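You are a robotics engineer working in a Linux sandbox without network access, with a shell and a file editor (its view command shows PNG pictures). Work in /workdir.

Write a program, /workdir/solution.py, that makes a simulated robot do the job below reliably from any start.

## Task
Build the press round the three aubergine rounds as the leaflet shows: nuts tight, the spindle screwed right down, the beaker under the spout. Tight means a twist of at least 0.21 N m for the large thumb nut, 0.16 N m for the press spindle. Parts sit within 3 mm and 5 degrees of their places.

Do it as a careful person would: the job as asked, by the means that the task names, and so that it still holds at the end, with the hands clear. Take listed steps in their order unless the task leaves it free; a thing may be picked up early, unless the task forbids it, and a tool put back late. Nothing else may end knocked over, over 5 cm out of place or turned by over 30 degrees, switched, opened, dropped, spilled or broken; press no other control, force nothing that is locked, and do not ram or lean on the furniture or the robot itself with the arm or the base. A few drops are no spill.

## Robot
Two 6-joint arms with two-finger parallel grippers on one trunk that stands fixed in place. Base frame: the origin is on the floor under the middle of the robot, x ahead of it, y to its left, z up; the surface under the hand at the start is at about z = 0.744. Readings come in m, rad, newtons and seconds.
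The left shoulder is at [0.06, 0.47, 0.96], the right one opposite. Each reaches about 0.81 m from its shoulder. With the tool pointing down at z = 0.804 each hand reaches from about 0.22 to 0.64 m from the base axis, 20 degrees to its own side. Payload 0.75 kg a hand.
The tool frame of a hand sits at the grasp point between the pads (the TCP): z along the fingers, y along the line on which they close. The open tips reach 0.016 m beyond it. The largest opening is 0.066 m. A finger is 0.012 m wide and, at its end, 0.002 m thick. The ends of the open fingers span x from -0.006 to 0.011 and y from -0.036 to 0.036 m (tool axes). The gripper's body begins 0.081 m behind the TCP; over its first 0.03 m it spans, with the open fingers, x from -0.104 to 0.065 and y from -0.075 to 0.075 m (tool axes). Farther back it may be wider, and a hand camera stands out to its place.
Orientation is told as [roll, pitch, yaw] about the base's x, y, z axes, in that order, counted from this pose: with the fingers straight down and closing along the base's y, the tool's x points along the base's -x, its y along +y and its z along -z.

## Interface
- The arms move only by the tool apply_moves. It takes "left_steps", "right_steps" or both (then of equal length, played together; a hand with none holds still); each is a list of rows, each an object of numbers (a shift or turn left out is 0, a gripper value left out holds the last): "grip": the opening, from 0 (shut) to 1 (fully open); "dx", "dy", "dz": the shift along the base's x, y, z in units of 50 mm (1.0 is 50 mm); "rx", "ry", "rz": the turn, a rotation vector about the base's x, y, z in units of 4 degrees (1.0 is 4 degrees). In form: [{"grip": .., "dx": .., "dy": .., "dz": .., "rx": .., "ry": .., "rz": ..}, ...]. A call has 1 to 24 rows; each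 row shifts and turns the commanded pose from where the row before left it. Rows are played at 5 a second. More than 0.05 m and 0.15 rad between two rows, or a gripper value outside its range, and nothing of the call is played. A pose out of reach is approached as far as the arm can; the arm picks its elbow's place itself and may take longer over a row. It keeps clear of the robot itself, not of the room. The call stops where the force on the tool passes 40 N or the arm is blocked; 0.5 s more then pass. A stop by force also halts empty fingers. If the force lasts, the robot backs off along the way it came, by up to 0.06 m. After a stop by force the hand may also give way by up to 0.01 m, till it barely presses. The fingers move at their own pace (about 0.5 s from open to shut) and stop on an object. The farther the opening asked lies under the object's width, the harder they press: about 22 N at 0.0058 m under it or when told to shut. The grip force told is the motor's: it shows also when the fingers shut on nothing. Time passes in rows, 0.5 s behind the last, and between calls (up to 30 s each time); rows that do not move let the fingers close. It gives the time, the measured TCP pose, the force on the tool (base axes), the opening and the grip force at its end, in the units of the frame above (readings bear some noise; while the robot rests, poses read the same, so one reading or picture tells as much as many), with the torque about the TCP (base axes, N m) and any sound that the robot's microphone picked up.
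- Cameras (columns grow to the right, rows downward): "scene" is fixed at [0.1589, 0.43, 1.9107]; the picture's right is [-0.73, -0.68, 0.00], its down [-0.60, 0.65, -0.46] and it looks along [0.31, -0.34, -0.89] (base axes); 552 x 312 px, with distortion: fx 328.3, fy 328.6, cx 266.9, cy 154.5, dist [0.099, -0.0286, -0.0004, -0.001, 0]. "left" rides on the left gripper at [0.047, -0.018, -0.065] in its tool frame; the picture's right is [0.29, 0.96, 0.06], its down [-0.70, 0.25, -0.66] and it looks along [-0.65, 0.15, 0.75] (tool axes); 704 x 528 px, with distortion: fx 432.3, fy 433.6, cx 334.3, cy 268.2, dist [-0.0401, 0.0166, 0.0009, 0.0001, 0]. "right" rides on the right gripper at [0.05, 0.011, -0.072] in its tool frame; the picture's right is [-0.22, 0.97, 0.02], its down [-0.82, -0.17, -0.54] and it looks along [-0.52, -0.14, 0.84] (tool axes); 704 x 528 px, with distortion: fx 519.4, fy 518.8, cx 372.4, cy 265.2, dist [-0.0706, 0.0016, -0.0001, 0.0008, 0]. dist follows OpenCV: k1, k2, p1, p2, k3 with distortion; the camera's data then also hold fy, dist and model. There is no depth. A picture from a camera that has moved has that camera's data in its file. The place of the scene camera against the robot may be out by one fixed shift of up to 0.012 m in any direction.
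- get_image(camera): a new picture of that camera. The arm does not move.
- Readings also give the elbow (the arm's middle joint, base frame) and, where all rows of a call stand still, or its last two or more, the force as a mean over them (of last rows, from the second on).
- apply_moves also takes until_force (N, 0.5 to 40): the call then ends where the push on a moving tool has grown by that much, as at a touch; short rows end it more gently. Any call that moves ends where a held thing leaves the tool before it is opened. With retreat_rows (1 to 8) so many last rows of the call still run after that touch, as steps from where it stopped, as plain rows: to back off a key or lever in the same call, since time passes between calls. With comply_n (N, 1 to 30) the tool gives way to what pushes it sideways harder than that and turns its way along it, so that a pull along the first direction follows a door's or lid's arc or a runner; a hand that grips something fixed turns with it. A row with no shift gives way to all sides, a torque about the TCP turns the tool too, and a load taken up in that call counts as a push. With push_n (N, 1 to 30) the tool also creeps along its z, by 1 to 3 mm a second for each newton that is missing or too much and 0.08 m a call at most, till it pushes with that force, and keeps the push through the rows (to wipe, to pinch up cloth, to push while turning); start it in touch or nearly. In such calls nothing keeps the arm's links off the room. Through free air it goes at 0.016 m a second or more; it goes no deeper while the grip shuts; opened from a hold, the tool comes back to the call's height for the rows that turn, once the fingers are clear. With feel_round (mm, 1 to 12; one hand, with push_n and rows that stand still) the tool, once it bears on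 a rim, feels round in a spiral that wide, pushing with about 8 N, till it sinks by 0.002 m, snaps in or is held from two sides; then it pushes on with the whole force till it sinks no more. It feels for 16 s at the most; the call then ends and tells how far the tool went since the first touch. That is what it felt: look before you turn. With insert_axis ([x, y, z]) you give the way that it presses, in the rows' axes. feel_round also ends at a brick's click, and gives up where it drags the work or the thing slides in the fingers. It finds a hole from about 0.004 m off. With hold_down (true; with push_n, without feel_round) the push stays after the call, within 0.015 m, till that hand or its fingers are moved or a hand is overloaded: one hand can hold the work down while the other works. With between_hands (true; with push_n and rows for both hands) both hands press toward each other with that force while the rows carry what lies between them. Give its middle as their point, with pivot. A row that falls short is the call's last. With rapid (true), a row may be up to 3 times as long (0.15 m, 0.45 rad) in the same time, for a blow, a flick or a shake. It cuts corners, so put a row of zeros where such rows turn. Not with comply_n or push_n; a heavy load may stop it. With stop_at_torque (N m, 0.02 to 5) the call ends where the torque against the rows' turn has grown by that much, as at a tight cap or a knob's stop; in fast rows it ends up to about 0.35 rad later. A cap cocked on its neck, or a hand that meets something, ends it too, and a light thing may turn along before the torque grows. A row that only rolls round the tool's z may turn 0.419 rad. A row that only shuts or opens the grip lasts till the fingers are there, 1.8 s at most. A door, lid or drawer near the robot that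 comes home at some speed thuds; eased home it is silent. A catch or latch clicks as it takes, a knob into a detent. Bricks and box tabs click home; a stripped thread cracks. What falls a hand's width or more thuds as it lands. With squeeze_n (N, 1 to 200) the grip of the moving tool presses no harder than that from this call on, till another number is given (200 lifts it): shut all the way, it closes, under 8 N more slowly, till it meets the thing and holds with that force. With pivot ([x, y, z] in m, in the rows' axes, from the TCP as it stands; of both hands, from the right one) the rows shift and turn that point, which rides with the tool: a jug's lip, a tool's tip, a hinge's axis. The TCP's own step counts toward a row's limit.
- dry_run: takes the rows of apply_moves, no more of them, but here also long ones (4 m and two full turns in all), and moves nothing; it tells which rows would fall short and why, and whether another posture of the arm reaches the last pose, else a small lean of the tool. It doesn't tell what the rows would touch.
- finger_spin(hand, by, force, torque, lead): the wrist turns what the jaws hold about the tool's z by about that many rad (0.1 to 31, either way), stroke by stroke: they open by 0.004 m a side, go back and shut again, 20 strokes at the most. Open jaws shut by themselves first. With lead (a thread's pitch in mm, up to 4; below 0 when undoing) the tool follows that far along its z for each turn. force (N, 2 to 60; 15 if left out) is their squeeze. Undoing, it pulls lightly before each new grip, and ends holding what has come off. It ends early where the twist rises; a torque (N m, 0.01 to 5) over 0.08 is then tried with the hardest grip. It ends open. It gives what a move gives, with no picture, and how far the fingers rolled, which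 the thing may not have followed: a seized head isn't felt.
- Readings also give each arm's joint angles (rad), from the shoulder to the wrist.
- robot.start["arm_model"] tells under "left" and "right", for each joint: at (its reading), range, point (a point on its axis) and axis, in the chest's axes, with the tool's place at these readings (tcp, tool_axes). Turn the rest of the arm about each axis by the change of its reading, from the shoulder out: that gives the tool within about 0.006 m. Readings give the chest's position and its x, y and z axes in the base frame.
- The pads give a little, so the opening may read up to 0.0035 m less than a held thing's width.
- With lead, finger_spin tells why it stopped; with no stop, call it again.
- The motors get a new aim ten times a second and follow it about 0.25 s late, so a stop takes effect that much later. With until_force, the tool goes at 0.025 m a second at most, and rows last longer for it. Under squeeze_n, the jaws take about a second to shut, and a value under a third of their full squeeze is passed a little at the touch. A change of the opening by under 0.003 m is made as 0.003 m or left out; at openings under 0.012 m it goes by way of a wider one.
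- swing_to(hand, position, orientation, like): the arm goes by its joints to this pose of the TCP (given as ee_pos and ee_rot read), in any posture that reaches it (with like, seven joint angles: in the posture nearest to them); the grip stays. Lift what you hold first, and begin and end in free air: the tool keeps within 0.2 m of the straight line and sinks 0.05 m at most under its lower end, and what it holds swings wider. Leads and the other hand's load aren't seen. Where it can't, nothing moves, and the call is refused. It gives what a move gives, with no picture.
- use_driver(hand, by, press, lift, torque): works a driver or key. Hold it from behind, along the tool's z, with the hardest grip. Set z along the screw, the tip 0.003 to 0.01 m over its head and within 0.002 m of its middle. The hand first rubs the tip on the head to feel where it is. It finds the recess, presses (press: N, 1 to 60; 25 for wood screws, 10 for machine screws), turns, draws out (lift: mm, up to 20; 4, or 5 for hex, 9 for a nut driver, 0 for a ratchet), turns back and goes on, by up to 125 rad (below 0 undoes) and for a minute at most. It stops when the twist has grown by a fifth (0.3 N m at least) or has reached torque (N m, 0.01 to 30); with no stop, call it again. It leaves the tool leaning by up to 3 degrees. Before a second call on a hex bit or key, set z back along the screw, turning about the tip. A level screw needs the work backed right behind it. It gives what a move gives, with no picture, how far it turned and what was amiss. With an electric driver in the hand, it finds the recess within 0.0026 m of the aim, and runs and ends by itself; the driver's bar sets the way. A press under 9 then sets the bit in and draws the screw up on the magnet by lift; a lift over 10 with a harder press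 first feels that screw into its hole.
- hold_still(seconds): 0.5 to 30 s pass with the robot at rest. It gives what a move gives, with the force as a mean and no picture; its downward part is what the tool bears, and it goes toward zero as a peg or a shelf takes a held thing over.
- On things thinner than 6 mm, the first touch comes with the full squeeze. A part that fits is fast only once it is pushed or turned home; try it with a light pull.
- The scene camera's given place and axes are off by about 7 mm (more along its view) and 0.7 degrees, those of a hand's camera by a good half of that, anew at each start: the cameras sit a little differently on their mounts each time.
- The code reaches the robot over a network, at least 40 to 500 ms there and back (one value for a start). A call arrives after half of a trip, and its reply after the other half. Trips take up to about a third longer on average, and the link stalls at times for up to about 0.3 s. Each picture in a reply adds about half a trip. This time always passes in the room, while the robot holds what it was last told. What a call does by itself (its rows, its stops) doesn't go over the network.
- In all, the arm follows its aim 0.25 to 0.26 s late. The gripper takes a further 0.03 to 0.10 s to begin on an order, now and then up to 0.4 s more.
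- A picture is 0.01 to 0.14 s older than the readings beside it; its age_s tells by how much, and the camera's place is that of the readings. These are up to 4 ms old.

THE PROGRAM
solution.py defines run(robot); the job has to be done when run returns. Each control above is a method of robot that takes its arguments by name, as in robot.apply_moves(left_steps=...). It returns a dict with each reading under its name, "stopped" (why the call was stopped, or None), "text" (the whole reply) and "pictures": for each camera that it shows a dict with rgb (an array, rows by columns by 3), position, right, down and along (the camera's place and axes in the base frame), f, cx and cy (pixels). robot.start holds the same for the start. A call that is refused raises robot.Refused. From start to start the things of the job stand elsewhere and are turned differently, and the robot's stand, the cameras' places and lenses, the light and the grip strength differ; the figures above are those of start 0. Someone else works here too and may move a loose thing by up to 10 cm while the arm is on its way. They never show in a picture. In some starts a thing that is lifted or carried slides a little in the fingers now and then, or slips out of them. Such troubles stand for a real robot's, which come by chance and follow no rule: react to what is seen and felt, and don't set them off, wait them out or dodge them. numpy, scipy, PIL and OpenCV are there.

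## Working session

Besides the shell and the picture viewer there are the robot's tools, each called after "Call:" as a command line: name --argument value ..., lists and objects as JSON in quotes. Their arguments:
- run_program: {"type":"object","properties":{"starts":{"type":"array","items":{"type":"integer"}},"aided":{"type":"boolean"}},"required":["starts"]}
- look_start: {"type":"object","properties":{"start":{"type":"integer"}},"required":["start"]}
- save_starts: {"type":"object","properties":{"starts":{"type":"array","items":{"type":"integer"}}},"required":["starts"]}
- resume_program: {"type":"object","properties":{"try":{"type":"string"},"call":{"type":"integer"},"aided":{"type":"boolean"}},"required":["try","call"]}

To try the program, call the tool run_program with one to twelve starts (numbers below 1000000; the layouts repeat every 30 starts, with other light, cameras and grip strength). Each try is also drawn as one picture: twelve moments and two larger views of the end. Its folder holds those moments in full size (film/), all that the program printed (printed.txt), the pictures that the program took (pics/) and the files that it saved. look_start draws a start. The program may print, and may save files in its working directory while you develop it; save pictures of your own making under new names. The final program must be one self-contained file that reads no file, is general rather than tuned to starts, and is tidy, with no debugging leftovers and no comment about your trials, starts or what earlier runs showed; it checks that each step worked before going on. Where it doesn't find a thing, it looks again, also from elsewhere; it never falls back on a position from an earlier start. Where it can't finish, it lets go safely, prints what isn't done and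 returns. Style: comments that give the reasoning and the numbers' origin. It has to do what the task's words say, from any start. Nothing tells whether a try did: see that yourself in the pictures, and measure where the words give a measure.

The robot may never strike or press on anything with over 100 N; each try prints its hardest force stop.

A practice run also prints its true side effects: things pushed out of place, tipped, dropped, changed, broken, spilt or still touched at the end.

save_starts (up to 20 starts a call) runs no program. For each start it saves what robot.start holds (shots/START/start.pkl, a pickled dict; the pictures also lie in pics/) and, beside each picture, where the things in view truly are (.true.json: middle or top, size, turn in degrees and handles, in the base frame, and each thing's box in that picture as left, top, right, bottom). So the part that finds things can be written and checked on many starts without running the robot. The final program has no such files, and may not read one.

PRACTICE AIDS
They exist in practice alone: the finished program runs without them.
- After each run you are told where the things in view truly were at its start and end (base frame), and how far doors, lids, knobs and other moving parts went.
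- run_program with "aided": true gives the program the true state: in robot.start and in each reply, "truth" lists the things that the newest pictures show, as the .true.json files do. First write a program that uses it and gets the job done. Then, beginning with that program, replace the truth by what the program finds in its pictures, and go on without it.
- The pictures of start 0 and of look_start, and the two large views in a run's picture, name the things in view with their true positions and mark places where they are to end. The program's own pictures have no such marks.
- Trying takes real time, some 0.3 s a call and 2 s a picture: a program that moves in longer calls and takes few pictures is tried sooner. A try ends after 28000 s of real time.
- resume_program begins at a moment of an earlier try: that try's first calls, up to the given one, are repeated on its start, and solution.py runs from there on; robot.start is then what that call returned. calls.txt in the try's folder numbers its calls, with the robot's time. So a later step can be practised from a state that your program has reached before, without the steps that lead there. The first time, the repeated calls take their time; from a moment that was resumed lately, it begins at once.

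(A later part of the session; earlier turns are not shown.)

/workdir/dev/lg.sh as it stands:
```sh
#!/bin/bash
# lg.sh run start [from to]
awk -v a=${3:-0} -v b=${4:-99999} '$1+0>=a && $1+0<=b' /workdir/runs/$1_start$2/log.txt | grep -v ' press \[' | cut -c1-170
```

```bash
cd /workdir; cat dev/d.py dev/vw.py dev/ed.py dev/tr.sh; dev/lg.sh 024 9
```

```text
# dev: load all of src into this namespace, plus drawing and shape fitting helpers
import glob,pickle,json,sys,time,os
for _f in sorted(glob.glob('/workdir/src/*.py')): exec(compile(open(_f).read(),_f,'exec'))
np.set_printoptions(precision=4,suppress=True,linewidth=200)
if os.path.exists('tmp/a.png'): os.remove('tmp/a.png')
def toolpose(r,h): return frame(Rotation.from_euler('xyz',r[h+'_ee_rot']).as_matrix()@np.diag([-1.,1,-1]),r[h+'_ee_pos'])
def draw(pic,bodies,z=2,pad=30,others=(),flip=True,text=None):
    im=cv2.resize(pic.rgb[...,::-1],None,fx=z,fy=z,interpolation=cv2.INTER_CUBIC); us=[np.zeros((0,2))]
    im=(255*(im/255.)**.75).astype(np.uint8)
    for b in bodies:
        o=Outline(pic,b,[*bodies,*others]); us.append(o.pixels)
        if not len(o.pixels): continue
        off,w=pic.nearest_edges(o.pixels,o.normals,3)
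        for p,of,ww in zip(o.pixels,off,w): cv2.circle(im,tuple(np.round(((p+.5)*z-.5)*8).astype(int)),6,(0,255,0) if ww>0 and abs(of)<1 else (255,100,0),-1,cv2.LINE_AA,3)
    u=np.vstack(us)
    if pad and len(u):
        a=np.maximum(u.min(0)-pad,0).astype(int)*z; b=(u.max(0)+pad).astype(int)*z; im=im[a[1]:b[1],a[0]:b[0]]
    im=im[::-1,::-1].copy() if flip else im
    return im
def mosaic(ims,cols,w,h,name='tmp/a.png',texts=None):
    o=np.zeros(((len(ims)+cols-1)//cols*h,cols*w,3),np.uint8)
    for k,i in enumerate(ims):
        z=min(w/i.shape[1],h/i.shape[0]); i=cv2.resize(i,(int(i.shape[1]*z),int(i.shape[0]*z)),interpolation=cv2.INTER_AREA if z<1 else cv2.INTER_CUBIC)
        if texts: cv2.putText(i,str(texts[k]),(3,13),0,.45,(0,255,255),1,cv2.LINE_AA)
        o[k//cols*h:k//cols*h+i.shape[0],k%cols*w:k%cols*w+i.shape[1]]=i
    cv2.imwrite(name,o)
_count=Shape.count
def shapefit(build,par,views,reaches,fixed=(),sig=3.,quiet=False):
    """views: (picture, body, prior T, doubt, build args, others); shape parameters (mm) are shared"""
    from types import SimpleNamespace as NS
    names=[k for k in par if k not in fixed]; p0=dict(par); m=len(names)
    for K in reaches:
        cache={}
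        def shapes(args):
            if args not in cache:
                rec=[]; Shape.count=lambda s,l:(rec.append(_count(s,l)),rec[-1])[1]
                out=[build(NS(**par),*args)]
                for k in names:
                    it=iter(rec); Shape.count=lambda s,l:next(it)
                    out.append(build(NS(**{**par,k:par[k]+.01}),*args))
                Shape.count=_count; cache[args]=out
            return cache[args]
        H=np.eye(m)/sig**2; g=np.array([p0[k]-par[k] for k in names])/sig**2; back=[]; good=[]
        for pics,b,T0,sp,args,others in views:
            sh=shapes(args); b.shape=sh[0]; L=[]
            for pic in (pics if isinstance(pics,list) else [pics]):
                o=Outline(pic,b,others)
                if len(o.points)<5: continue
                eye=put(inv(b.T),pic.eye); P=put(b.T,sh[0].edges(eye)[0])
                from scipy.spatial import cKDTree
                idx=cKDTree(P).query(o.points)[1]
                off,w=pic.nearest_edges(o.pixels,o.normals,K); good.append(np.mean((w>0)&(abs(off)<1)))
                w=w*o.weight/(1+(off/(K*.4))**2)**2
                A=np.array([((pic.pixels(put(b.T,a.edges(eye)[0][idx]))-o.pixels)*o.normals).sum(1)/.01 for a in sh[1:]]).reshape(m,len(idx)).T
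                A[abs(A)>60]=0
                L.append((A,np.einsum('nkp,np->nk',pic.pixel_rates(o.points,b.T[:3,3]),o.normals),w,off))
            if not L: continue
            A,B,w,off=map(np.concatenate,zip(*L))
            S=np.linalg.inv(sp@sp.T); Hb=np.linalg.inv(B.T@(B*w[:,None])+S); gb=B.T@(w*off)+S@gap(T0,b.T); C=A.T@(B*w[:,None])
            H+=A.T@(A*w[:,None])-C@Hb@C.T; g+=A.T@(w*off)-C@Hb@gb; back.append((b,Hb,gb,C))
        x=np.linalg.solve(H,g) if m else np.zeros(0)
        for j,k in enumerate(names): par[k]+=x[j]
        for b,Hb,gb,C in back: b.T=nudged(b.T,Hb@(gb-C.T@x))
    if m and not quiet:
        sd=np.sqrt(np.diag(np.linalg.inv(H))); print(', '.join(f'{k}={par[k]:.2f}'+(f'(~{sd[j]:.1f})' if sd[j]>.25 else '') for j,k in enumerate(names)))
    return np.array(good)
def mkpic(d):
    T=d['T']; p=Picture(dict(rgb=cv2.imdecode(d['png'],1),f=d['focal'][0],fy=d['focal'][1],cx=d['centre'][0],cy=d['centre'][1],dist=d['dist'],right=T[:3,0],down=T[:3,1],along=T[:3,2],position=T[:3,3]))
    p.cover(fingers_shape(d['opening']),d['tool']); p.side=d['side']; return p
def survey(n,run='014'):
    S=pickle.load(open(f'runs/{run}_start{n}/survey.pkl','rb')); S['P']=[mkpic(d) for d in S['pics']]; return S
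def truth(n):
    out={}
    for f in glob.glob(f'shots/{n}/pics/*.true.json'):
        for t in json.load(open(f))['things']: out[(t['name'],tuple(t['centre']))]=t
    return list(out.values())
def ortho(P,z,x=(.35,.85),y=(-.5,.65),res=.0007):
    G=np.stack(np.meshgrid(np.arange(x[1],x[0],-res),np.arange(y[1],y[0],-res),[z],indexing='ij'),-1)[:,:,0]
    out=np.zeros((*G.shape[:2],3),np.uint8); best=np.zeros(G.shape[:2])
    for p in P:
        u=p.pixels(G); w=unit(p.eye-G)[...,2]*p.free[p.cells(u)]; r=cv2.remap(p.rgb,u.astype(np.float32),None,cv2.INTER_LINEAR)
        m=w>best; out[m]=r[m]; best[m]=w[m]
    return out[...,::-1].copy()
def crops(P,pt,r,k=3,size=300):
    out=[]
    ring=np.array(pt)+r*.7*np.r_[np.eye(3),-np.eye(3),[[0,0,0]]]
    for p in sorted([p for p in P if p.shows(ring).sum()>=6],key=lambda p:norm(p.eye-pt)/p.K[0,0])[:k]:
        u=p.pixels(np.array(pt)); z=size/2/(r*p.K[0,0]/norm(p.eye-pt))
        im=cv2.warpAffine(p.rgb[...,::-1],np.array([[-z,0,size/2+z*u[0]],[0,-z,size/2+z*u[1]]]),(size,size),flags=cv2.INTER_CUBIC)
        out.append((255*(im/255.)**.7).astype(np.uint8))
    return out
def layout(n):
    T=truth(n); s=max([t['size'] for t in T if 'hoop' in t['name']][0])/.2
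    r=sorted([t for t in T if 'round' in t['name']],key=lambda t:t['centre'][1])[0]
    R=turn(UP,(r['yaw']+90)*DEG); B=shift(*r['centre'][:2],r['foot_top_z'][0])@R@shift(.089*s,.357*s)
    return s,B,T
def note(*a,show=None): print(*a)
class _U(pickle.Unpickler):
    def persistent_load(s,k): return globals()[k]
def cp(f):
    n,b=_U(open(f if f.endswith('pkl') else 'runs/%s/cp_%s.pkl'%tuple(f.split('/')),'rb')).load(); s=b.board.shape.mm/MM
    new={k.name:k for k in leaflet(s)}; b.kinds=list(new.values()); b.press.shape=base_shape(s); b.board.shape=board_shape(s)
    if any(k in f for k in ('019_','020_')):
        for o in (b.press,b.board): o.T=shift(z=-1.9*s*MM)@o.T
        for p in b.parts:
            if p.place is not None: p.place=shift(z=1.9*s*MM)@p.place
            elif p not in (b.rig.left.held,b.rig.right.held): p.T=shift(z=-1.2*MM)@p.T
        if hasattr(b,'pl'): b.pl=shift(z=1.9*s*MM)@b.pl
    for p in b.parts: p.kind=new[p.kind.name]; p.shape=p.kind.shape
    return b
def took(run):
    calls=[int(l.split()[0]) for l in open(f'runs/{run}/calls.txt') if 'get_image' in l]
    files=sorted([f for f in glob.glob(f'runs/{run}/pics/*.png') if not os.path.basename(f).startswith('000')],key=lambda f:int(os.path.basename(f).split('_')[0]))
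    return dict(zip(calls[::-1],files[::-1]))
def getpic(run,b,call,opening=.066):
    f=took(run)[call]; p=Picture({**json.load(open(f[:-3]+'json')),'rgb':cv2.imread(f)[...,::-1]})
    arm=b.rig.left if 'left' in f else b.rig.right
    p.arm,p.q,p.opening=arm,backward(arm.shoulder,p.T@inv(arm.told_mount)),opening
    return arm.place_camera(p)
#!/usr/bin/env python
# vw.py run start:call ... -> tmp/a.png
import sys,cv2,numpy as np
run=sys.argv[1]; ims=[]
for a in sys.argv[2:]:
    s,n=a.split(':'); im=cv2.imread(f'/workdir/runs/{run}_start{s}/v{int(n):04d}.jpg')
    for k in range(im.shape[1]//704):
        i=im[:,k*704:k*704+704].copy(); cv2.putText(i,a,(5,25),0,.8,(0,255,255),2); ims.append(i)
c=3 if len(ims)>4 or len(ims)==3 else 2
ims+=[ims[0]*0]*(-len(ims)%c)
o=np.vstack([np.hstack(ims[i:i+c]) for i in range(0,len(ims),c)]); z=min(1,1500/o.shape[1])
cv2.imwrite('/workdir/tmp/a.png',cv2.resize(o,None,fx=z,fy=z,interpolation=cv2.INTER_AREA))
def sub(f,a,b,n=1):
    import glob
    f=glob.glob(f'/workdir/src/{f}*')[0] if f[0].isdigit() else f
    s=open(f).read(); assert s.count(a)>=1,(f,a); assert n==0 or s.count(a)==n,(f,a,s.count(a)); open(f,'w').write(s.replace(a,b))
def fn(f,name,new):
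    """replace def/class `name` (with decorators kept) by new text"""
    import glob,re
    f=glob.glob(f'/workdir/src/{f}*')[0] if f[0].isdigit() else f
    L=open(f).read().split('\n'); idx=[i for i,l in enumerate(L) if re.match(rf'\s*(def|class) {name}\b',l)]; assert len(idx)==1,(name,idx)
    i=idx[0]; ind=len(L[i])-len(L[i].lstrip()); j=i+1
    while j<len(L) and (not L[j].strip() or len(L[j])-len(L[j].lstrip())>ind): j+=1
    while not L[j-1].strip(): j-=1
    new=new.strip('\n')
    if not new:
        while j<len(L) and not L[j].strip(): j+=1
    open(f,'w').write('\n'.join(L[:i]+([new] if new else [])+L[j:]))
#!/bin/bash
awk -v a=$3 -v b=$4 '$1+0>=a && $1+0<=b' /workdir/runs/$1_start$2/trace.txt | sed -E 's/ +/ /g; s/\[ /[/g; s/ \]/]/g'
36 72s calibrated 0.930 [0.61 0.63 0.64 0.59 0.61 0.66 0.6  0.63 0.63 0.66 0.6  0.59 0.65 0.63] [0.56 0.03 0.75] 
36 74s calibrated 0.930 [0.61 0.63 0.64 0.59 0.61 0.66 0.6  0.63 0.63 0.66 0.6  0.59 0.65 0.63] [0.56 0.03 0.75] 
62 120s board 0.478 [ 0.4  -0.89  0.06  0.18 -0.08  0.62] 
62 124s stave [1.05 1.03 1.03 1.01 0.89 0.89 0.82 0.77 0.59 0.57 0.52 0.51 0.46 0.45 0.43 0.41 0.4  0.4  0.39 0.38] 
62 136s crossbar [1.38 0.95 0.95 0.92 0.86 0.62] 
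62 138s thumb nut [1.01 0.81 0.42 0.25 0.24 0.2  0.19 0.15] 
62 149s spindle [0.65 0.41 0.39 0.37 0.35 0.33] 
62 154s aubergine round [1.5  1.46 1.4  0.53 0.5  0.45 0.35 0.35 0.34 0.3 ] 
62 158s sleeve [1.27 1.2  0.79 0.66 0.63 0.61 0.51 0.48] 
62 164s hoop [1.26 0.4  0.32 0.31 0.28 0.27] 
62 166s pressing plate [1.27 0.49 0.39 0.37 0.35 0.28] 
62 167s beaker [1.26 0.37 0.32 0.3  0.29 0.25] 
62 167s CHECKPOINT survey 
62 187s work places [42.73 20.29 18.7 ] 
65 215s handhold left [ 0.66 -0.24 -0.71] 0.035 [-0.75  0.27 -1.1  -1.77  2.42  2.65] 
68 222s handhold right [ 0.14  0.81 -0.57] 0.278 [-0.19  0.48  0.33  1.39 -5.92  1.66] 
71 250s slid [-108.13   16.19   -0.    -61.17   21.06   -0.  ] [-113.93   11.7     0.07  -62.5    21.07    0.05] [([17.8, -11.4, -12.0], 0.0146), ([17.5, 10.6, -9.9], 0.0
72 253s slid [-112.2    15.62   -0.    -62.78   21.24    0.  ] [-113.93   11.7     0.07  -62.5    21.07    0.05] [([17.2, -7.2, -12.0], 0.0146), ([15.5, 8.0, -10.4], 0.01
73 255s slid [-112.4    15.77   -0.    -62.78   21.23    0.  ] [-113.93   11.7     0.07  -62.5    21.07    0.05] [([7.6, -12.1, -9.2], 0.0146), ([-1.4, -0.7, -4.0], 0.014
83 278s CHECKPOINT slid 
90 297s followed crossbar [0.32 0.71] [  1.47   6.74  -6.92 405.64 -67.75  20.72] v0090.jpg
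90 297s glance 0.778 236.014 
96 309s plan crossbar left 1.668 29.759 [ 0.   -0.26 -0.97] [ 0.25 -0.06 -0.97] False 
97 310s glance 0.779 159.716 
98 312s at grasp [-0.07 -0.03 -0.53 -1.23  1.27 -0.11] 
99 313s gripped 29.600 29.759 [ 0.74  0.07 -0.36  0.28 -2.92  0.46] 
100 316s turn 0.725 
109 362s followed crossbar [0.67] [  0.24  -0.53   0.26   5.57 -20.26  -0.99] v0109.jpg
119 389s followed crossbar [0.67] [-0.12  0.01 -0.25 -0.29 -1.46  0.22] v0119.jpg
120 393s peck [0. 0.] [ 0.85 -0.29 -3.84] [ 25.4 -23.8   2.2] 
121 397s placed [ 0.59  0.   -1.03 -0.61 -3.    0.85] 
129 414s followed crossbar [0.72] [ 0.03  1.13  0.02 -0.64 -0.39  5.06] v0129.jpg
129 414s checked 1.135 0.293 [0.38 1.06 0.02] 
129 414s CHECKPOINT crossbar0 
136 429s followed spindle [0.39 0.35 0.32] [ 0.69  0.06  1.54  4.42  0.22 -2.63] v0136.jpg
136 429s glance 0.389 266.059 
142 438s plan spindle left 11.059 37.571 [-0.71  0.   -0.71] [ 0.59  0.01 -0.81] False 
143 438s glance 0.390 268.431 
145 441s at grasp [-0.05  0.28 -0.47  3.13  0.81  1.03] 
146 442s gripped 40.300 37.571 [ 1.06 -0.12  1.11  2.15 -3.63  0.95] 
147 445s turn 0.502 
154 473s followed spindle [0.34 0.3  0.28] [  0.04  -3.7   -1.26 -43.06  17.62 -36.98] v0154.jpg
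165 511s followed spindle [0.32 0.28 0.24] [  -0.23   -0.43   -0.29    3.99   25.58 -103.01] v0165.jpg
166 519s peck [0. 0.] [-0.52 -0.07 -4.45] [ 0.9 -1.3  5.8] 
167 524s placed [-0.62  0.03  0.37  5.47 -0.73 -4.71] 
175 544s followed spindle [0.38 0.37 0.32] [  -0.13    0.83    1.71    0.19   15.26 -150.05] v0175.jpg
175 544s checked 10.695 0.873 [ 0.13  0.83 10.66] 
175 544s CHECKPOINT spindle0 
175 544s strokes left 1.820 13 [ 0.38  0.   -0.92] 10.663 
182 576s turned 10.663 [-0.76  0.14  0.68 -4.   -5.74  3.38] 0.190 38.700 17.700 
186 597s turned 10.256 [ 0.03 -0.14  2.19 -5.01 -1.26  4.49] 0.220 39.000 18.000 
190 618s turned 9.849 [ 0.14 -0.16  1.29 -2.93 -7.57  4.24] 0.200 38.700 17.500 
194 640s turned 9.442 [ 0.43  0.04  1.21 -2.98 -2.15  6.86] 0.200 38.700 17.100 
198 659s turned 9.036 [ 0.43  0.05  1.62 -1.97 -2.14  6.88] 0.160 38.500 18.100 
202 680s turned 8.629 [ 0.52 -0.15  2.23 -5.15  1.61  0.21] 0.200 38.700 17.400 
206 699s turned 8.222 [ 0.04 -0.55  1.35 -0.06 -3.77 -1.37] 0.160 38.500 17.900 
210 717s turned 7.815 [ 0.22 -0.28  1.83 -5.05 -3.91  3.53] 0.230 38.500 17.300 
214 736s turned 7.408 [ 0.14 -0.45  1.27  2.02 -3.83  3.66] 0.210 38.500 18.000 
218 754s turned 7.001 [ 0.62 -0.59  1.85 -5.02 -1.3   8.36] 0.200 38.200 17.500 
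222 773s turned 6.594 [ 0.12  0.    1.06 -2.04 -5.67  4.27] 0.210 38.200 17.400 
226 790s turned 6.188 [ 0.42 -0.18  1.09 -0.16 -0.98 -0.68] 0.190 38.500 17.700 
230 808s turned 5.781 [ 0.71 -0.3   1.68 -4.12 -1.14  4.27] 0.190 38.200 17.700 
234 827s turned 5.374 [ 0.31 -0.2   1.89 -3.14 -3.76  0.43] 0.180 38.200 17.300 
238 845s turned 4.967 [ 0.62 -0.49  1.51 -0.11 -3.74  0.49] 0.180 38.200 17.500 
242 865s turned 4.560 [ 0.22 -0.69  1.52 -0.12 -1.95  1.68] 0.150 38.000 17.600 
246 886s turned 4.153 [ -0.17  -0.82   2.    -2.01 -10.2    3.19] 0.160 38.000 17.200 
250 909s turned 3.746 [  0.02  -0.43   1.8   -1.94 -10.29   8.17] 0.170 38.000 17.600 
254 933s turned 3.340 [-0.1  -0.34  1.52 -4.19 -5.57  1.06] 0.160 38.000 17.000 
258 954s turned 2.933 [ 0.51 -0.22  1.75 -0.16 -3.71  1.37] 0.170 37.700 17.200 
262 977s turned 2.526 [ 0.39  0.16  1.64 -2.23 -5.46 -0.95] 0.220 37.700 17.700 
266 1001s turned 2.119 [-0.1  -0.05  1.85 -2.2  -5.52  1.04] 0.190 37.700 17.200 
270 1025s turned 1.712 [ 0.19 -0.46  1.75 -4.22 -3.75  2.21] 0.200 37.400 17.200 
274 1042s turned 1.305 [ 0.16 -0.71  2.04 -0.49 -6.12  7.39] 0.110 37.200 16.800 
275 1049s turned 1.305 [ 0.09 -0.51  1.58 -4.63 -7.14  2.65] 0.120 37.200 17.500 
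276 1055s turned 1.305 [ 0.49 -0.57  1.75 -5.15 -5.67  6.  ] 0.170 37.200 17.700 
280 1073s turned 0.898 [ 0.25 -0.61  2.06  0.48 -4.41  9.42] 0.100 37.200 17.900 
281 1079s turned 0.898 [-0.   -0.31  1.8  -3.69 -6.74  6.72] 0.120 37.200 17.400 
282 1086s turned 0.898 [-0.21 -0.58  1.86 -5.2  -5.62  3.94] 0.160 37.200 17.400 
286 1102s turned 0.491 [-0.24 -0.92  1.94  0.22 -6.4   0.68] 0.060 37.200 16.800 
287 1109s turned 0.491 [-0.11 -0.52  1.68 -5.08 -6.4   4.23] 0.120 37.200 17.300 
288 1115s turned 0.491 [ 0.47 -0.4   1.54 -7.1   0.33 20.18] 0.390 37.200 17.200 
292 1135s turned 0.085 [ 0.15 -0.63  1.13 -9.77  0.67 27.22] 0.520 39.800 17.200 
300 1159s followed spindle [0.29 0.33 0.19] [ -2.12  -2.46   0.34 -28.43  58.17 216.28] v0300.jpg
300 1159s checked 1.337 3.703 [-2.76 -1.7   0.34] 
300 1159s CHECKPOINT spindle0t 
303 1168s handhold left [ 0.2  -0.54 -0.82] 0.183 [ 1.24  0.09  0.5   1.78 -9.63  2.88] 
307 1214s handhold right [ 0.14  0.81 -0.57] 0.281 [-2.66  0.93 -0.73 -0.57  6.48  1.46] 
310 1244s slid [ 91.9  -18.53   0.    47.2  -19.48  -0.  ] [ 97.09 -14.65   0.1   51.44 -22.09   0.08] [([-23.9, 14.4, 5.8], 0.0146), ([-19.8, -9.0, 6.1], 0.0122)] 
311 1248s slid [ 95.6  -18.66   0.    48.82 -19.68  -0.  ] [ 97.09 -14.65   0.1   51.44 -22.09   0.08] [([-23.0, 10.3, 3.5], 0.0146), ([-19.4, -7.0, 6.5], 0.012)] 
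312 1251s slid [ 95.52 -18.69   0.    48.38 -19.71  -0.  ] [ 97.09 -14.65   0.1   51.44 -22.09   0.08] [([16.4, -6.8, -5.4], 0.0146), ([19.7, 10.4, -7.3], 0.012)] 
322 1277s CHECKPOINT back 
329 1298s followed beaker [0.5  0.48 0.44] [-1.3   0.17 -0.2   0.56 -1.77  3.43] v0329.jpg
329 1298s glance 0.535 155.525 
332 1310s plan beaker right 0.860 40.919 [ 0.5   0.   -0.87] [ 0.    0.5  -0.87] False 
333 1310s glance 0.622 140.313 
334 1312s at grasp [-0.24  0.7   0.11 -4.43  0.59  0.82] 
335 1314s gripped 40.000 40.919 [ 0.24  1.02 -0.19 -2.3  -1.93 -0.61] 
336 1317s turn 0.372 
345 1362s followed beaker [0.51 0.49 0.47] [  1.49   0.85  -0.56  20.92 -38.1    0.41] v0345.jpg
349 1371s placed [-0.57  0.86  0.04  2.06  2.69  2.97] 
357 1391s followed beaker [0.55] [-0.58  0.91 -0.46 -8.51 11.48  0.04] v0357.jpg
357 1391s checked 1.216 0.819 [-0.58  0.91 -0.46] 
357 1391s CHECKPOINT beaker0 
359 1399s CHECKPOINT end 
```

```bash
cd /workdir && dev/lg.sh 024 6 62 | grep -v turned | cut -c1-200
```

```text
63 185s handhold left [ 0.66 -0.24 -0.71] 0.030 [-0.56  1.65 -0.93 -0.75  0.46  4.05] 
66 191s handhold right [ 0.14  0.81 -0.57] 0.295 [-2.36  1.27 -0.18 -0.67 -4.53  1.72] 
69 210s slid [-95.28  17.83  -0.   -70.32  17.46  -0.  ] [-98.09  15.68   0.1  -70.58  17.23   0.1 ] [([15.6, -12.3, -11.9], 0.0145), ([15.9, 10.5, -9.9], 0.0145)] 
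70 213s slid [-97.35  17.96  -0.   -71.1   17.43  -0.  ] [-98.09  15.68   0.1  -70.58  17.23   0.1 ] [([11.1, -4.6, -11.5], 0.0145), ([12.5, 12.2, -8.1], 0.0145)] 
71 215s slid [-97.41  17.99  -0.   -71.1   17.42  -0.  ] [-98.09  15.68   0.1  -70.58  17.23   0.1 ] [([8.4, -10.4, -8.3], 0.0145), ([9.6, 6.7, -10.7], 0.0145)] 
82 239s CHECKPOINT slid 
89 253s followed crossbar [0.77] [ -0.54   0.06  -0.67  -0.71  -7.48 -13.62] v0089.jpg
89 253s glance 0.770 280.415 
91 257s plan crossbar left 0.498 29.553 [ 0.   -0.26 -0.97] [-0.08  0.16 -0.98] False 
92 258s glance 0.753 165.000 
93 259s at grasp [-0.5   0.15 -1.09  0.06  5.12 -1.33] 
94 262s gripped 29.400 29.553 [-0.1   0.25 -1.3   0.92  2.28 -1.84] 
95 266s turn 0.320 
103 302s followed crossbar [0.68] [-0.33  0.69  1.91  3.02 -4.21  2.59] v0103.jpg
112 322s followed crossbar [0.67] [-0.42 -0.19  0.14 -0.89  9.96 -1.45] v0112.jpg
113 326s peck [0. 0.] [-0.59 -0.03 -5.82] [ 23.9 -20.9   1.4] 
114 329s placed [ 0.86 -0.45  2.32 -1.48 -3.82  0.15] 
122 344s followed crossbar [0.7] [ 0.9  -0.39 -0.19 -1.33 -4.29 -0.18] v0122.jpg
122 344s checked 0.967 0.258 [ 0.85 -0.49 -0.19] 
122 344s CHECKPOINT crossbar0 
129 362s followed spindle [0.39 0.36 0.33] [  2.21   0.09  -2.81  -8.09 -98.66  -8.37] v0129.jpg
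129 362s glance 0.462 271.048 
129 362s MISHAP no hand can take the spindle to its place ['persist', 'fit', 'fetch'] 
136 382s followed spindle [0.38 0.35 0.3 ] [ 0.25 -0.09  2.09  0.71 -0.06  0.21] v0136.jpg
136 382s glance 0.458 272.021 
136 382s MISHAP no hand can take the spindle to its place ['persist', 'fit', 'fetch'] 
143 403s followed spindle [0.41 0.37 0.35] [ 0.06 -0.17  1.1  -1.73 -4.87 -0.4 ] v0143.jpg
143 403s glance 0.468 270.260 
143 403s MISHAP no hand can take the spindle to its place ['persist', 'fit', 'fetch'] 
150 424s followed spindle [0.4  0.37 0.34] [-0.02  0.18  1.44 -1.02  1.7  -0.58] v0150.jpg
150 424s glance 0.476 271.840 
150 424s MISHAP no hand can take the spindle to its place ['persist', 'fit', 'fetch'] 
157 445s followed spindle [0.41 0.37 0.33] [ 0.31 -0.03  1.4   1.26 -1.98  1.43] v0157.jpg
157 445s glance 0.469 271.410 
157 445s MISHAP no hand can take the spindle to its place ['persist', 'fit', 'fetch'] 
157 445s FAILED spindle0 Traceback (most recent call last):
157 445s CHECKPOINT fail_spindle0 
163 461s handhold left [ 0.13 -0.75 -0.64] 0.267 [ 0.48  0.63  0.09 -2.12 -3.8   8.  ] 
167 488s handhold right [ 0.14  0.81 -0.57] 0.270 [ 1.02  0.09  0.77  7.21  2.01 -2.16] 
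170 514s slid [ 73.25 -19.95  -0.    55.05 -12.51  -0.  ] [ 82.86 -16.6    0.11  60.03 -17.57   0.1 ] [([-25.4, 11.5, 7.6], 0.0118), ([-19.2, -7.5, 5.1], 0.0145)] 
171 518s slid [ 78.36 -21.44  -0.    58.64 -14.07  -0.  ] [ 82.86 -16.6    0.11  60.03 -17.57   0.1 ] [([-29.7, 10.0, 7.3], 0.0118), ([-15.4, -2.2, 2.3], 0.0145)] 
172 521s slid [ 78.58 -21.55  -0.    58.42 -14.11  -0.  ] [ 82.86 -16.6    0.11  60.03 -17.57   0.1 ] [([20.3, -10.3, -10.6], 0.0118), ([15.6, 8.0, -10.0], 0.0143)] 
182 546s CHECKPOINT back 
187 558s followed beaker [0.06 0.45 0.44] [ 20.32 -12.8    3.03   1.7   -4.19  -0.06] v0187.jpg
187 558s glance 0.608 128.744 
190 567s plan beaker right 0.448 40.635 [ 0.5   0.   -0.87] [ 0.44  0.26 -0.86] False 
191 568s glance 0.607 144.500 
192 569s at grasp [-0.29 -0.54 -1.05  4.68  0.56  1.23] 
193 572s gripped 39.900 40.635 [-0.76 -0.85 -3.14  4.26  2.54  3.61] 
194 576s turn 0.239 
202 606s followed beaker [0.52 0.49 0.46] [ 3.22  2.88  2.77 33.29  7.09  0.89] v0202.jpg
207 614s placed [-0.18 -0.51  0.89 -1.25  3.53 -1.28] 
214 628s followed beaker [0.59] [-0.38 -1.   -0.14 -1.76 14.54 -0.04] v0214.jpg
214 628s checked 0.992 0.839 [-0.37 -1.01 -0.14] 
214 628s CHECKPOINT beaker0 
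216 635s CHECKPOINT end 
```

```bash
cd /workdir && for s in 8 19 25 11; do echo == $s; dev/lg.sh 024 $s 62 | grep -E "spindle|MISHAP|STOP|SOUND|SHORT" | cut -c1-170 | head -32; done
```

```text
== 8
143 433s followed spindle [0.37 0.39 0.38] [   2.39   -1.25   -0.18  131.79   53.28 -216.62] v0143.jpg
143 433s MISHAP no hand can take the spindle to its place ['persist', 'fit', 'fetch'] 
149 452s followed spindle [0.42 0.4  0.36] [ -0.74  -1.17  -2.01 -16.31  40.2  -25.74] v0149.jpg
149 452s MISHAP no hand can take the spindle to its place ['persist', 'fit', 'fetch'] 
156 474s followed spindle [0.44 0.4  0.37] [  0.39  -0.47  -0.03   9.75   7.37 -15.9 ] v0156.jpg
156 474s MISHAP no hand can take the spindle to its place ['persist', 'fit', 'fetch'] 
163 496s followed spindle [0.41 0.38 0.37] [ 0.35 -0.23 -0.49  3.5   3.78 -5.12] v0163.jpg
163 496s MISHAP no hand can take the spindle to its place ['persist', 'fit', 'fetch'] 
170 518s followed spindle [0.43 0.39 0.36] [-0.56  0.16 -0.2  -1.97 -0.22  5.06] v0170.jpg
170 518s MISHAP no hand can take the spindle to its place ['persist', 'fit', 'fetch'] 
170 518s FAILED spindle0 Traceback (most recent call last):
170 518s CHECKPOINT fail_spindle0 
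== 19
131 410s spindle [0.25 0.25 0.17 0.16 0.15 0.13] 
131 412s spindle [0.33 0.32 0.3  0.3  0.25 0.22] 
136 428s spindle [0.27 0.26 0.22 0.21 0.2  0.18] 
136 431s spindle [0.39 0.29 0.29 0.27 0.23 0.23] 
142 449s spindle [0.31 0.29 0.22 0.14 0.13 0.11] 
142 452s spindle [0.39 0.35 0.32 0.32 0.3  0.28] 
148 470s spindle [0.44 0.31 0.27 0.26 0.26 0.26] 
148 473s spindle [0.45 0.35 0.32 0.3  0.29 0.28] 
154 493s spindle [0.21 0.18 0.18 0.16 0.15 0.14] 
154 495s spindle [0.27 0.24 0.21 0.2  0.18 0.18] 
161 517s spindle [0.35 0.28 0.28 0.25 0.19 0.17] 
161 519s spindle [0.4  0.37 0.32 0.31 0.28 0.28] 
167 536s spindle [0.28 0.26 0.24 0.23 0.22 0.19] 
167 539s spindle [0.37 0.31 0.3  0.22 0.19 0.15] 
173 557s spindle [0.29 0.2  0.19 0.18 0.16 0.14] 
173 559s spindle [0.33 0.32 0.21 0.21 0.17 0.16] 
179 578s spindle [0.33 0.33 0.33 0.29 0.28 0.21] 
179 581s spindle [0.47 0.35 0.34 0.32 0.3  0.27] 
186 601s spindle [0.26 0.22 0.21 0.2  0.19 0.16] 
186 604s spindle [0.21 0.2  0.19 0.18 0.17 0.16] 
192 623s spindle [0.3  0.29 0.28 0.25 0.2  0.18] 
192 625s spindle [0.36 0.32 0.32 0.26 0.26 0.23] 
200 653s spindle [0.28 0.27 0.26 0.22 0.2  0.19] 
200 655s spindle [0.32 0.31 0.3  0.29 0.26 0.2 ] 
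206 671s spindle [0.34 0.26 0.25 0.22 0.2  0.19] 
206 674s spindle [0.35 0.34 0.28 0.28 0.26 0.22] 
215 699s spindle [0.36 0.36 0.31 0.27 0.24 0.2 ] 
215 701s spindle [0.76 0.52 0.46 0.4  0.31 0.27] 
219 711s followed spindle [0.07 0.05 0.02] [-0.47  0.69  0.19 -4.6  21.44 34.3 ] v0219.jpg
219 711s MISHAP the spindle is not where it was ['persist', 'fit', 'fetch', 'locate'] 
227 728s spindle [0.37 0.35 0.34 0.29 0.28 0.26] 
227 731s spindle [0.48 0.43 0.38 0.38 0.36 0.35] 
== 25
126 409s followed spindle [0.33 0.28 0.28] [  0.51   0.04   0.32 -14.57  42.03  -3.28] v0126.jpg
126 409s MISHAP no hand can take the spindle to its place ['persist', 'fit', 'fetch'] 
131 421s followed spindle [0.3  0.26 0.24] [-0.08 -0.41  0.2   6.35  1.6  -1.39] v0131.jpg
131 421s MISHAP the spindle is not where it was ['persist', 'fit', 'fetch', 'locate'] 
139 445s spindle [0.71 0.41 0.37 0.37 0.35 0.32] 
143 456s followed spindle [0.29 0.26 0.23] [ 0.6  -0.24 -0.62 -0.57 -9.17  4.92] v0143.jpg
143 456s MISHAP the spindle is not where it was ['persist', 'fit', 'fetch', 'locate'] 
151 479s spindle [0.72 0.41 0.36 0.33 0.32 0.29] 
155 490s followed spindle [0.29 0.25 0.29] [ 0.73 -0.07 -0.15 -4.62  3.11 -0.09] v0155.jpg
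155 490s MISHAP the spindle is not where it was ['persist', 'fit', 'fetch', 'locate'] 
163 514s spindle [0.7  0.41 0.37 0.33 0.32 0.29] 
167 525s followed spindle [0.3  0.26 0.23] [  0.95  -0.04  -0.63   6.72 -12.99   0.59] v0167.jpg
167 525s MISHAP the spindle is not where it was ['persist', 'fit', 'fetch', 'locate'] 
167 525s FAILED spindle0 Traceback (most recent call last):
167 525s CHECKPOINT fail_spindle0 
== 11
62 151s spindle [0.81 0.41 0.36 0.35 0.35 0.31] 
133 423s followed spindle [0.44 0.4  0.38] [-0.92  0.48  0.06 10.45 -4.34 11.81] v0133.jpg
138 432s plan spindle left 6.668 38.324 [-0.87  0.   -0.5 ] [ 0.58 -0.17 -0.79] False 
150 472s followed spindle [0.42 0.38 0.35] [   1.9    -2.29   -0.71  -32.81  -34.91 -123.48] v0150.jpg
156 493s followed spindle [0.4  0.37 0.34] [-0.77 -0.41 -0.17 -8.74  5.5  20.53] v0156.jpg
163 509s followed spindle [0.44 0.41 0.37] [ 0.26  0.26 -0.09  7.28  0.33 -6.2 ] v0163.jpg
172 533s followed spindle [0.45 0.41 0.39] [ -0.21  -0.79  -0.21 -25.24 -22.07  13.5 ] v0172.jpg
172 533s CHECKPOINT spindle0 
285 1024s followed spindle [0.4  0.37 0.39] [  -0.75   -0.38    0.76  -12.98   25.76 -149.75] v0285.jpg
285 1024s CHECKPOINT spindle0t 
```

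```bash
cd /workdir && python dev/vw.py 024 6:157 8:170 25:126
```

```text
(no output)
```

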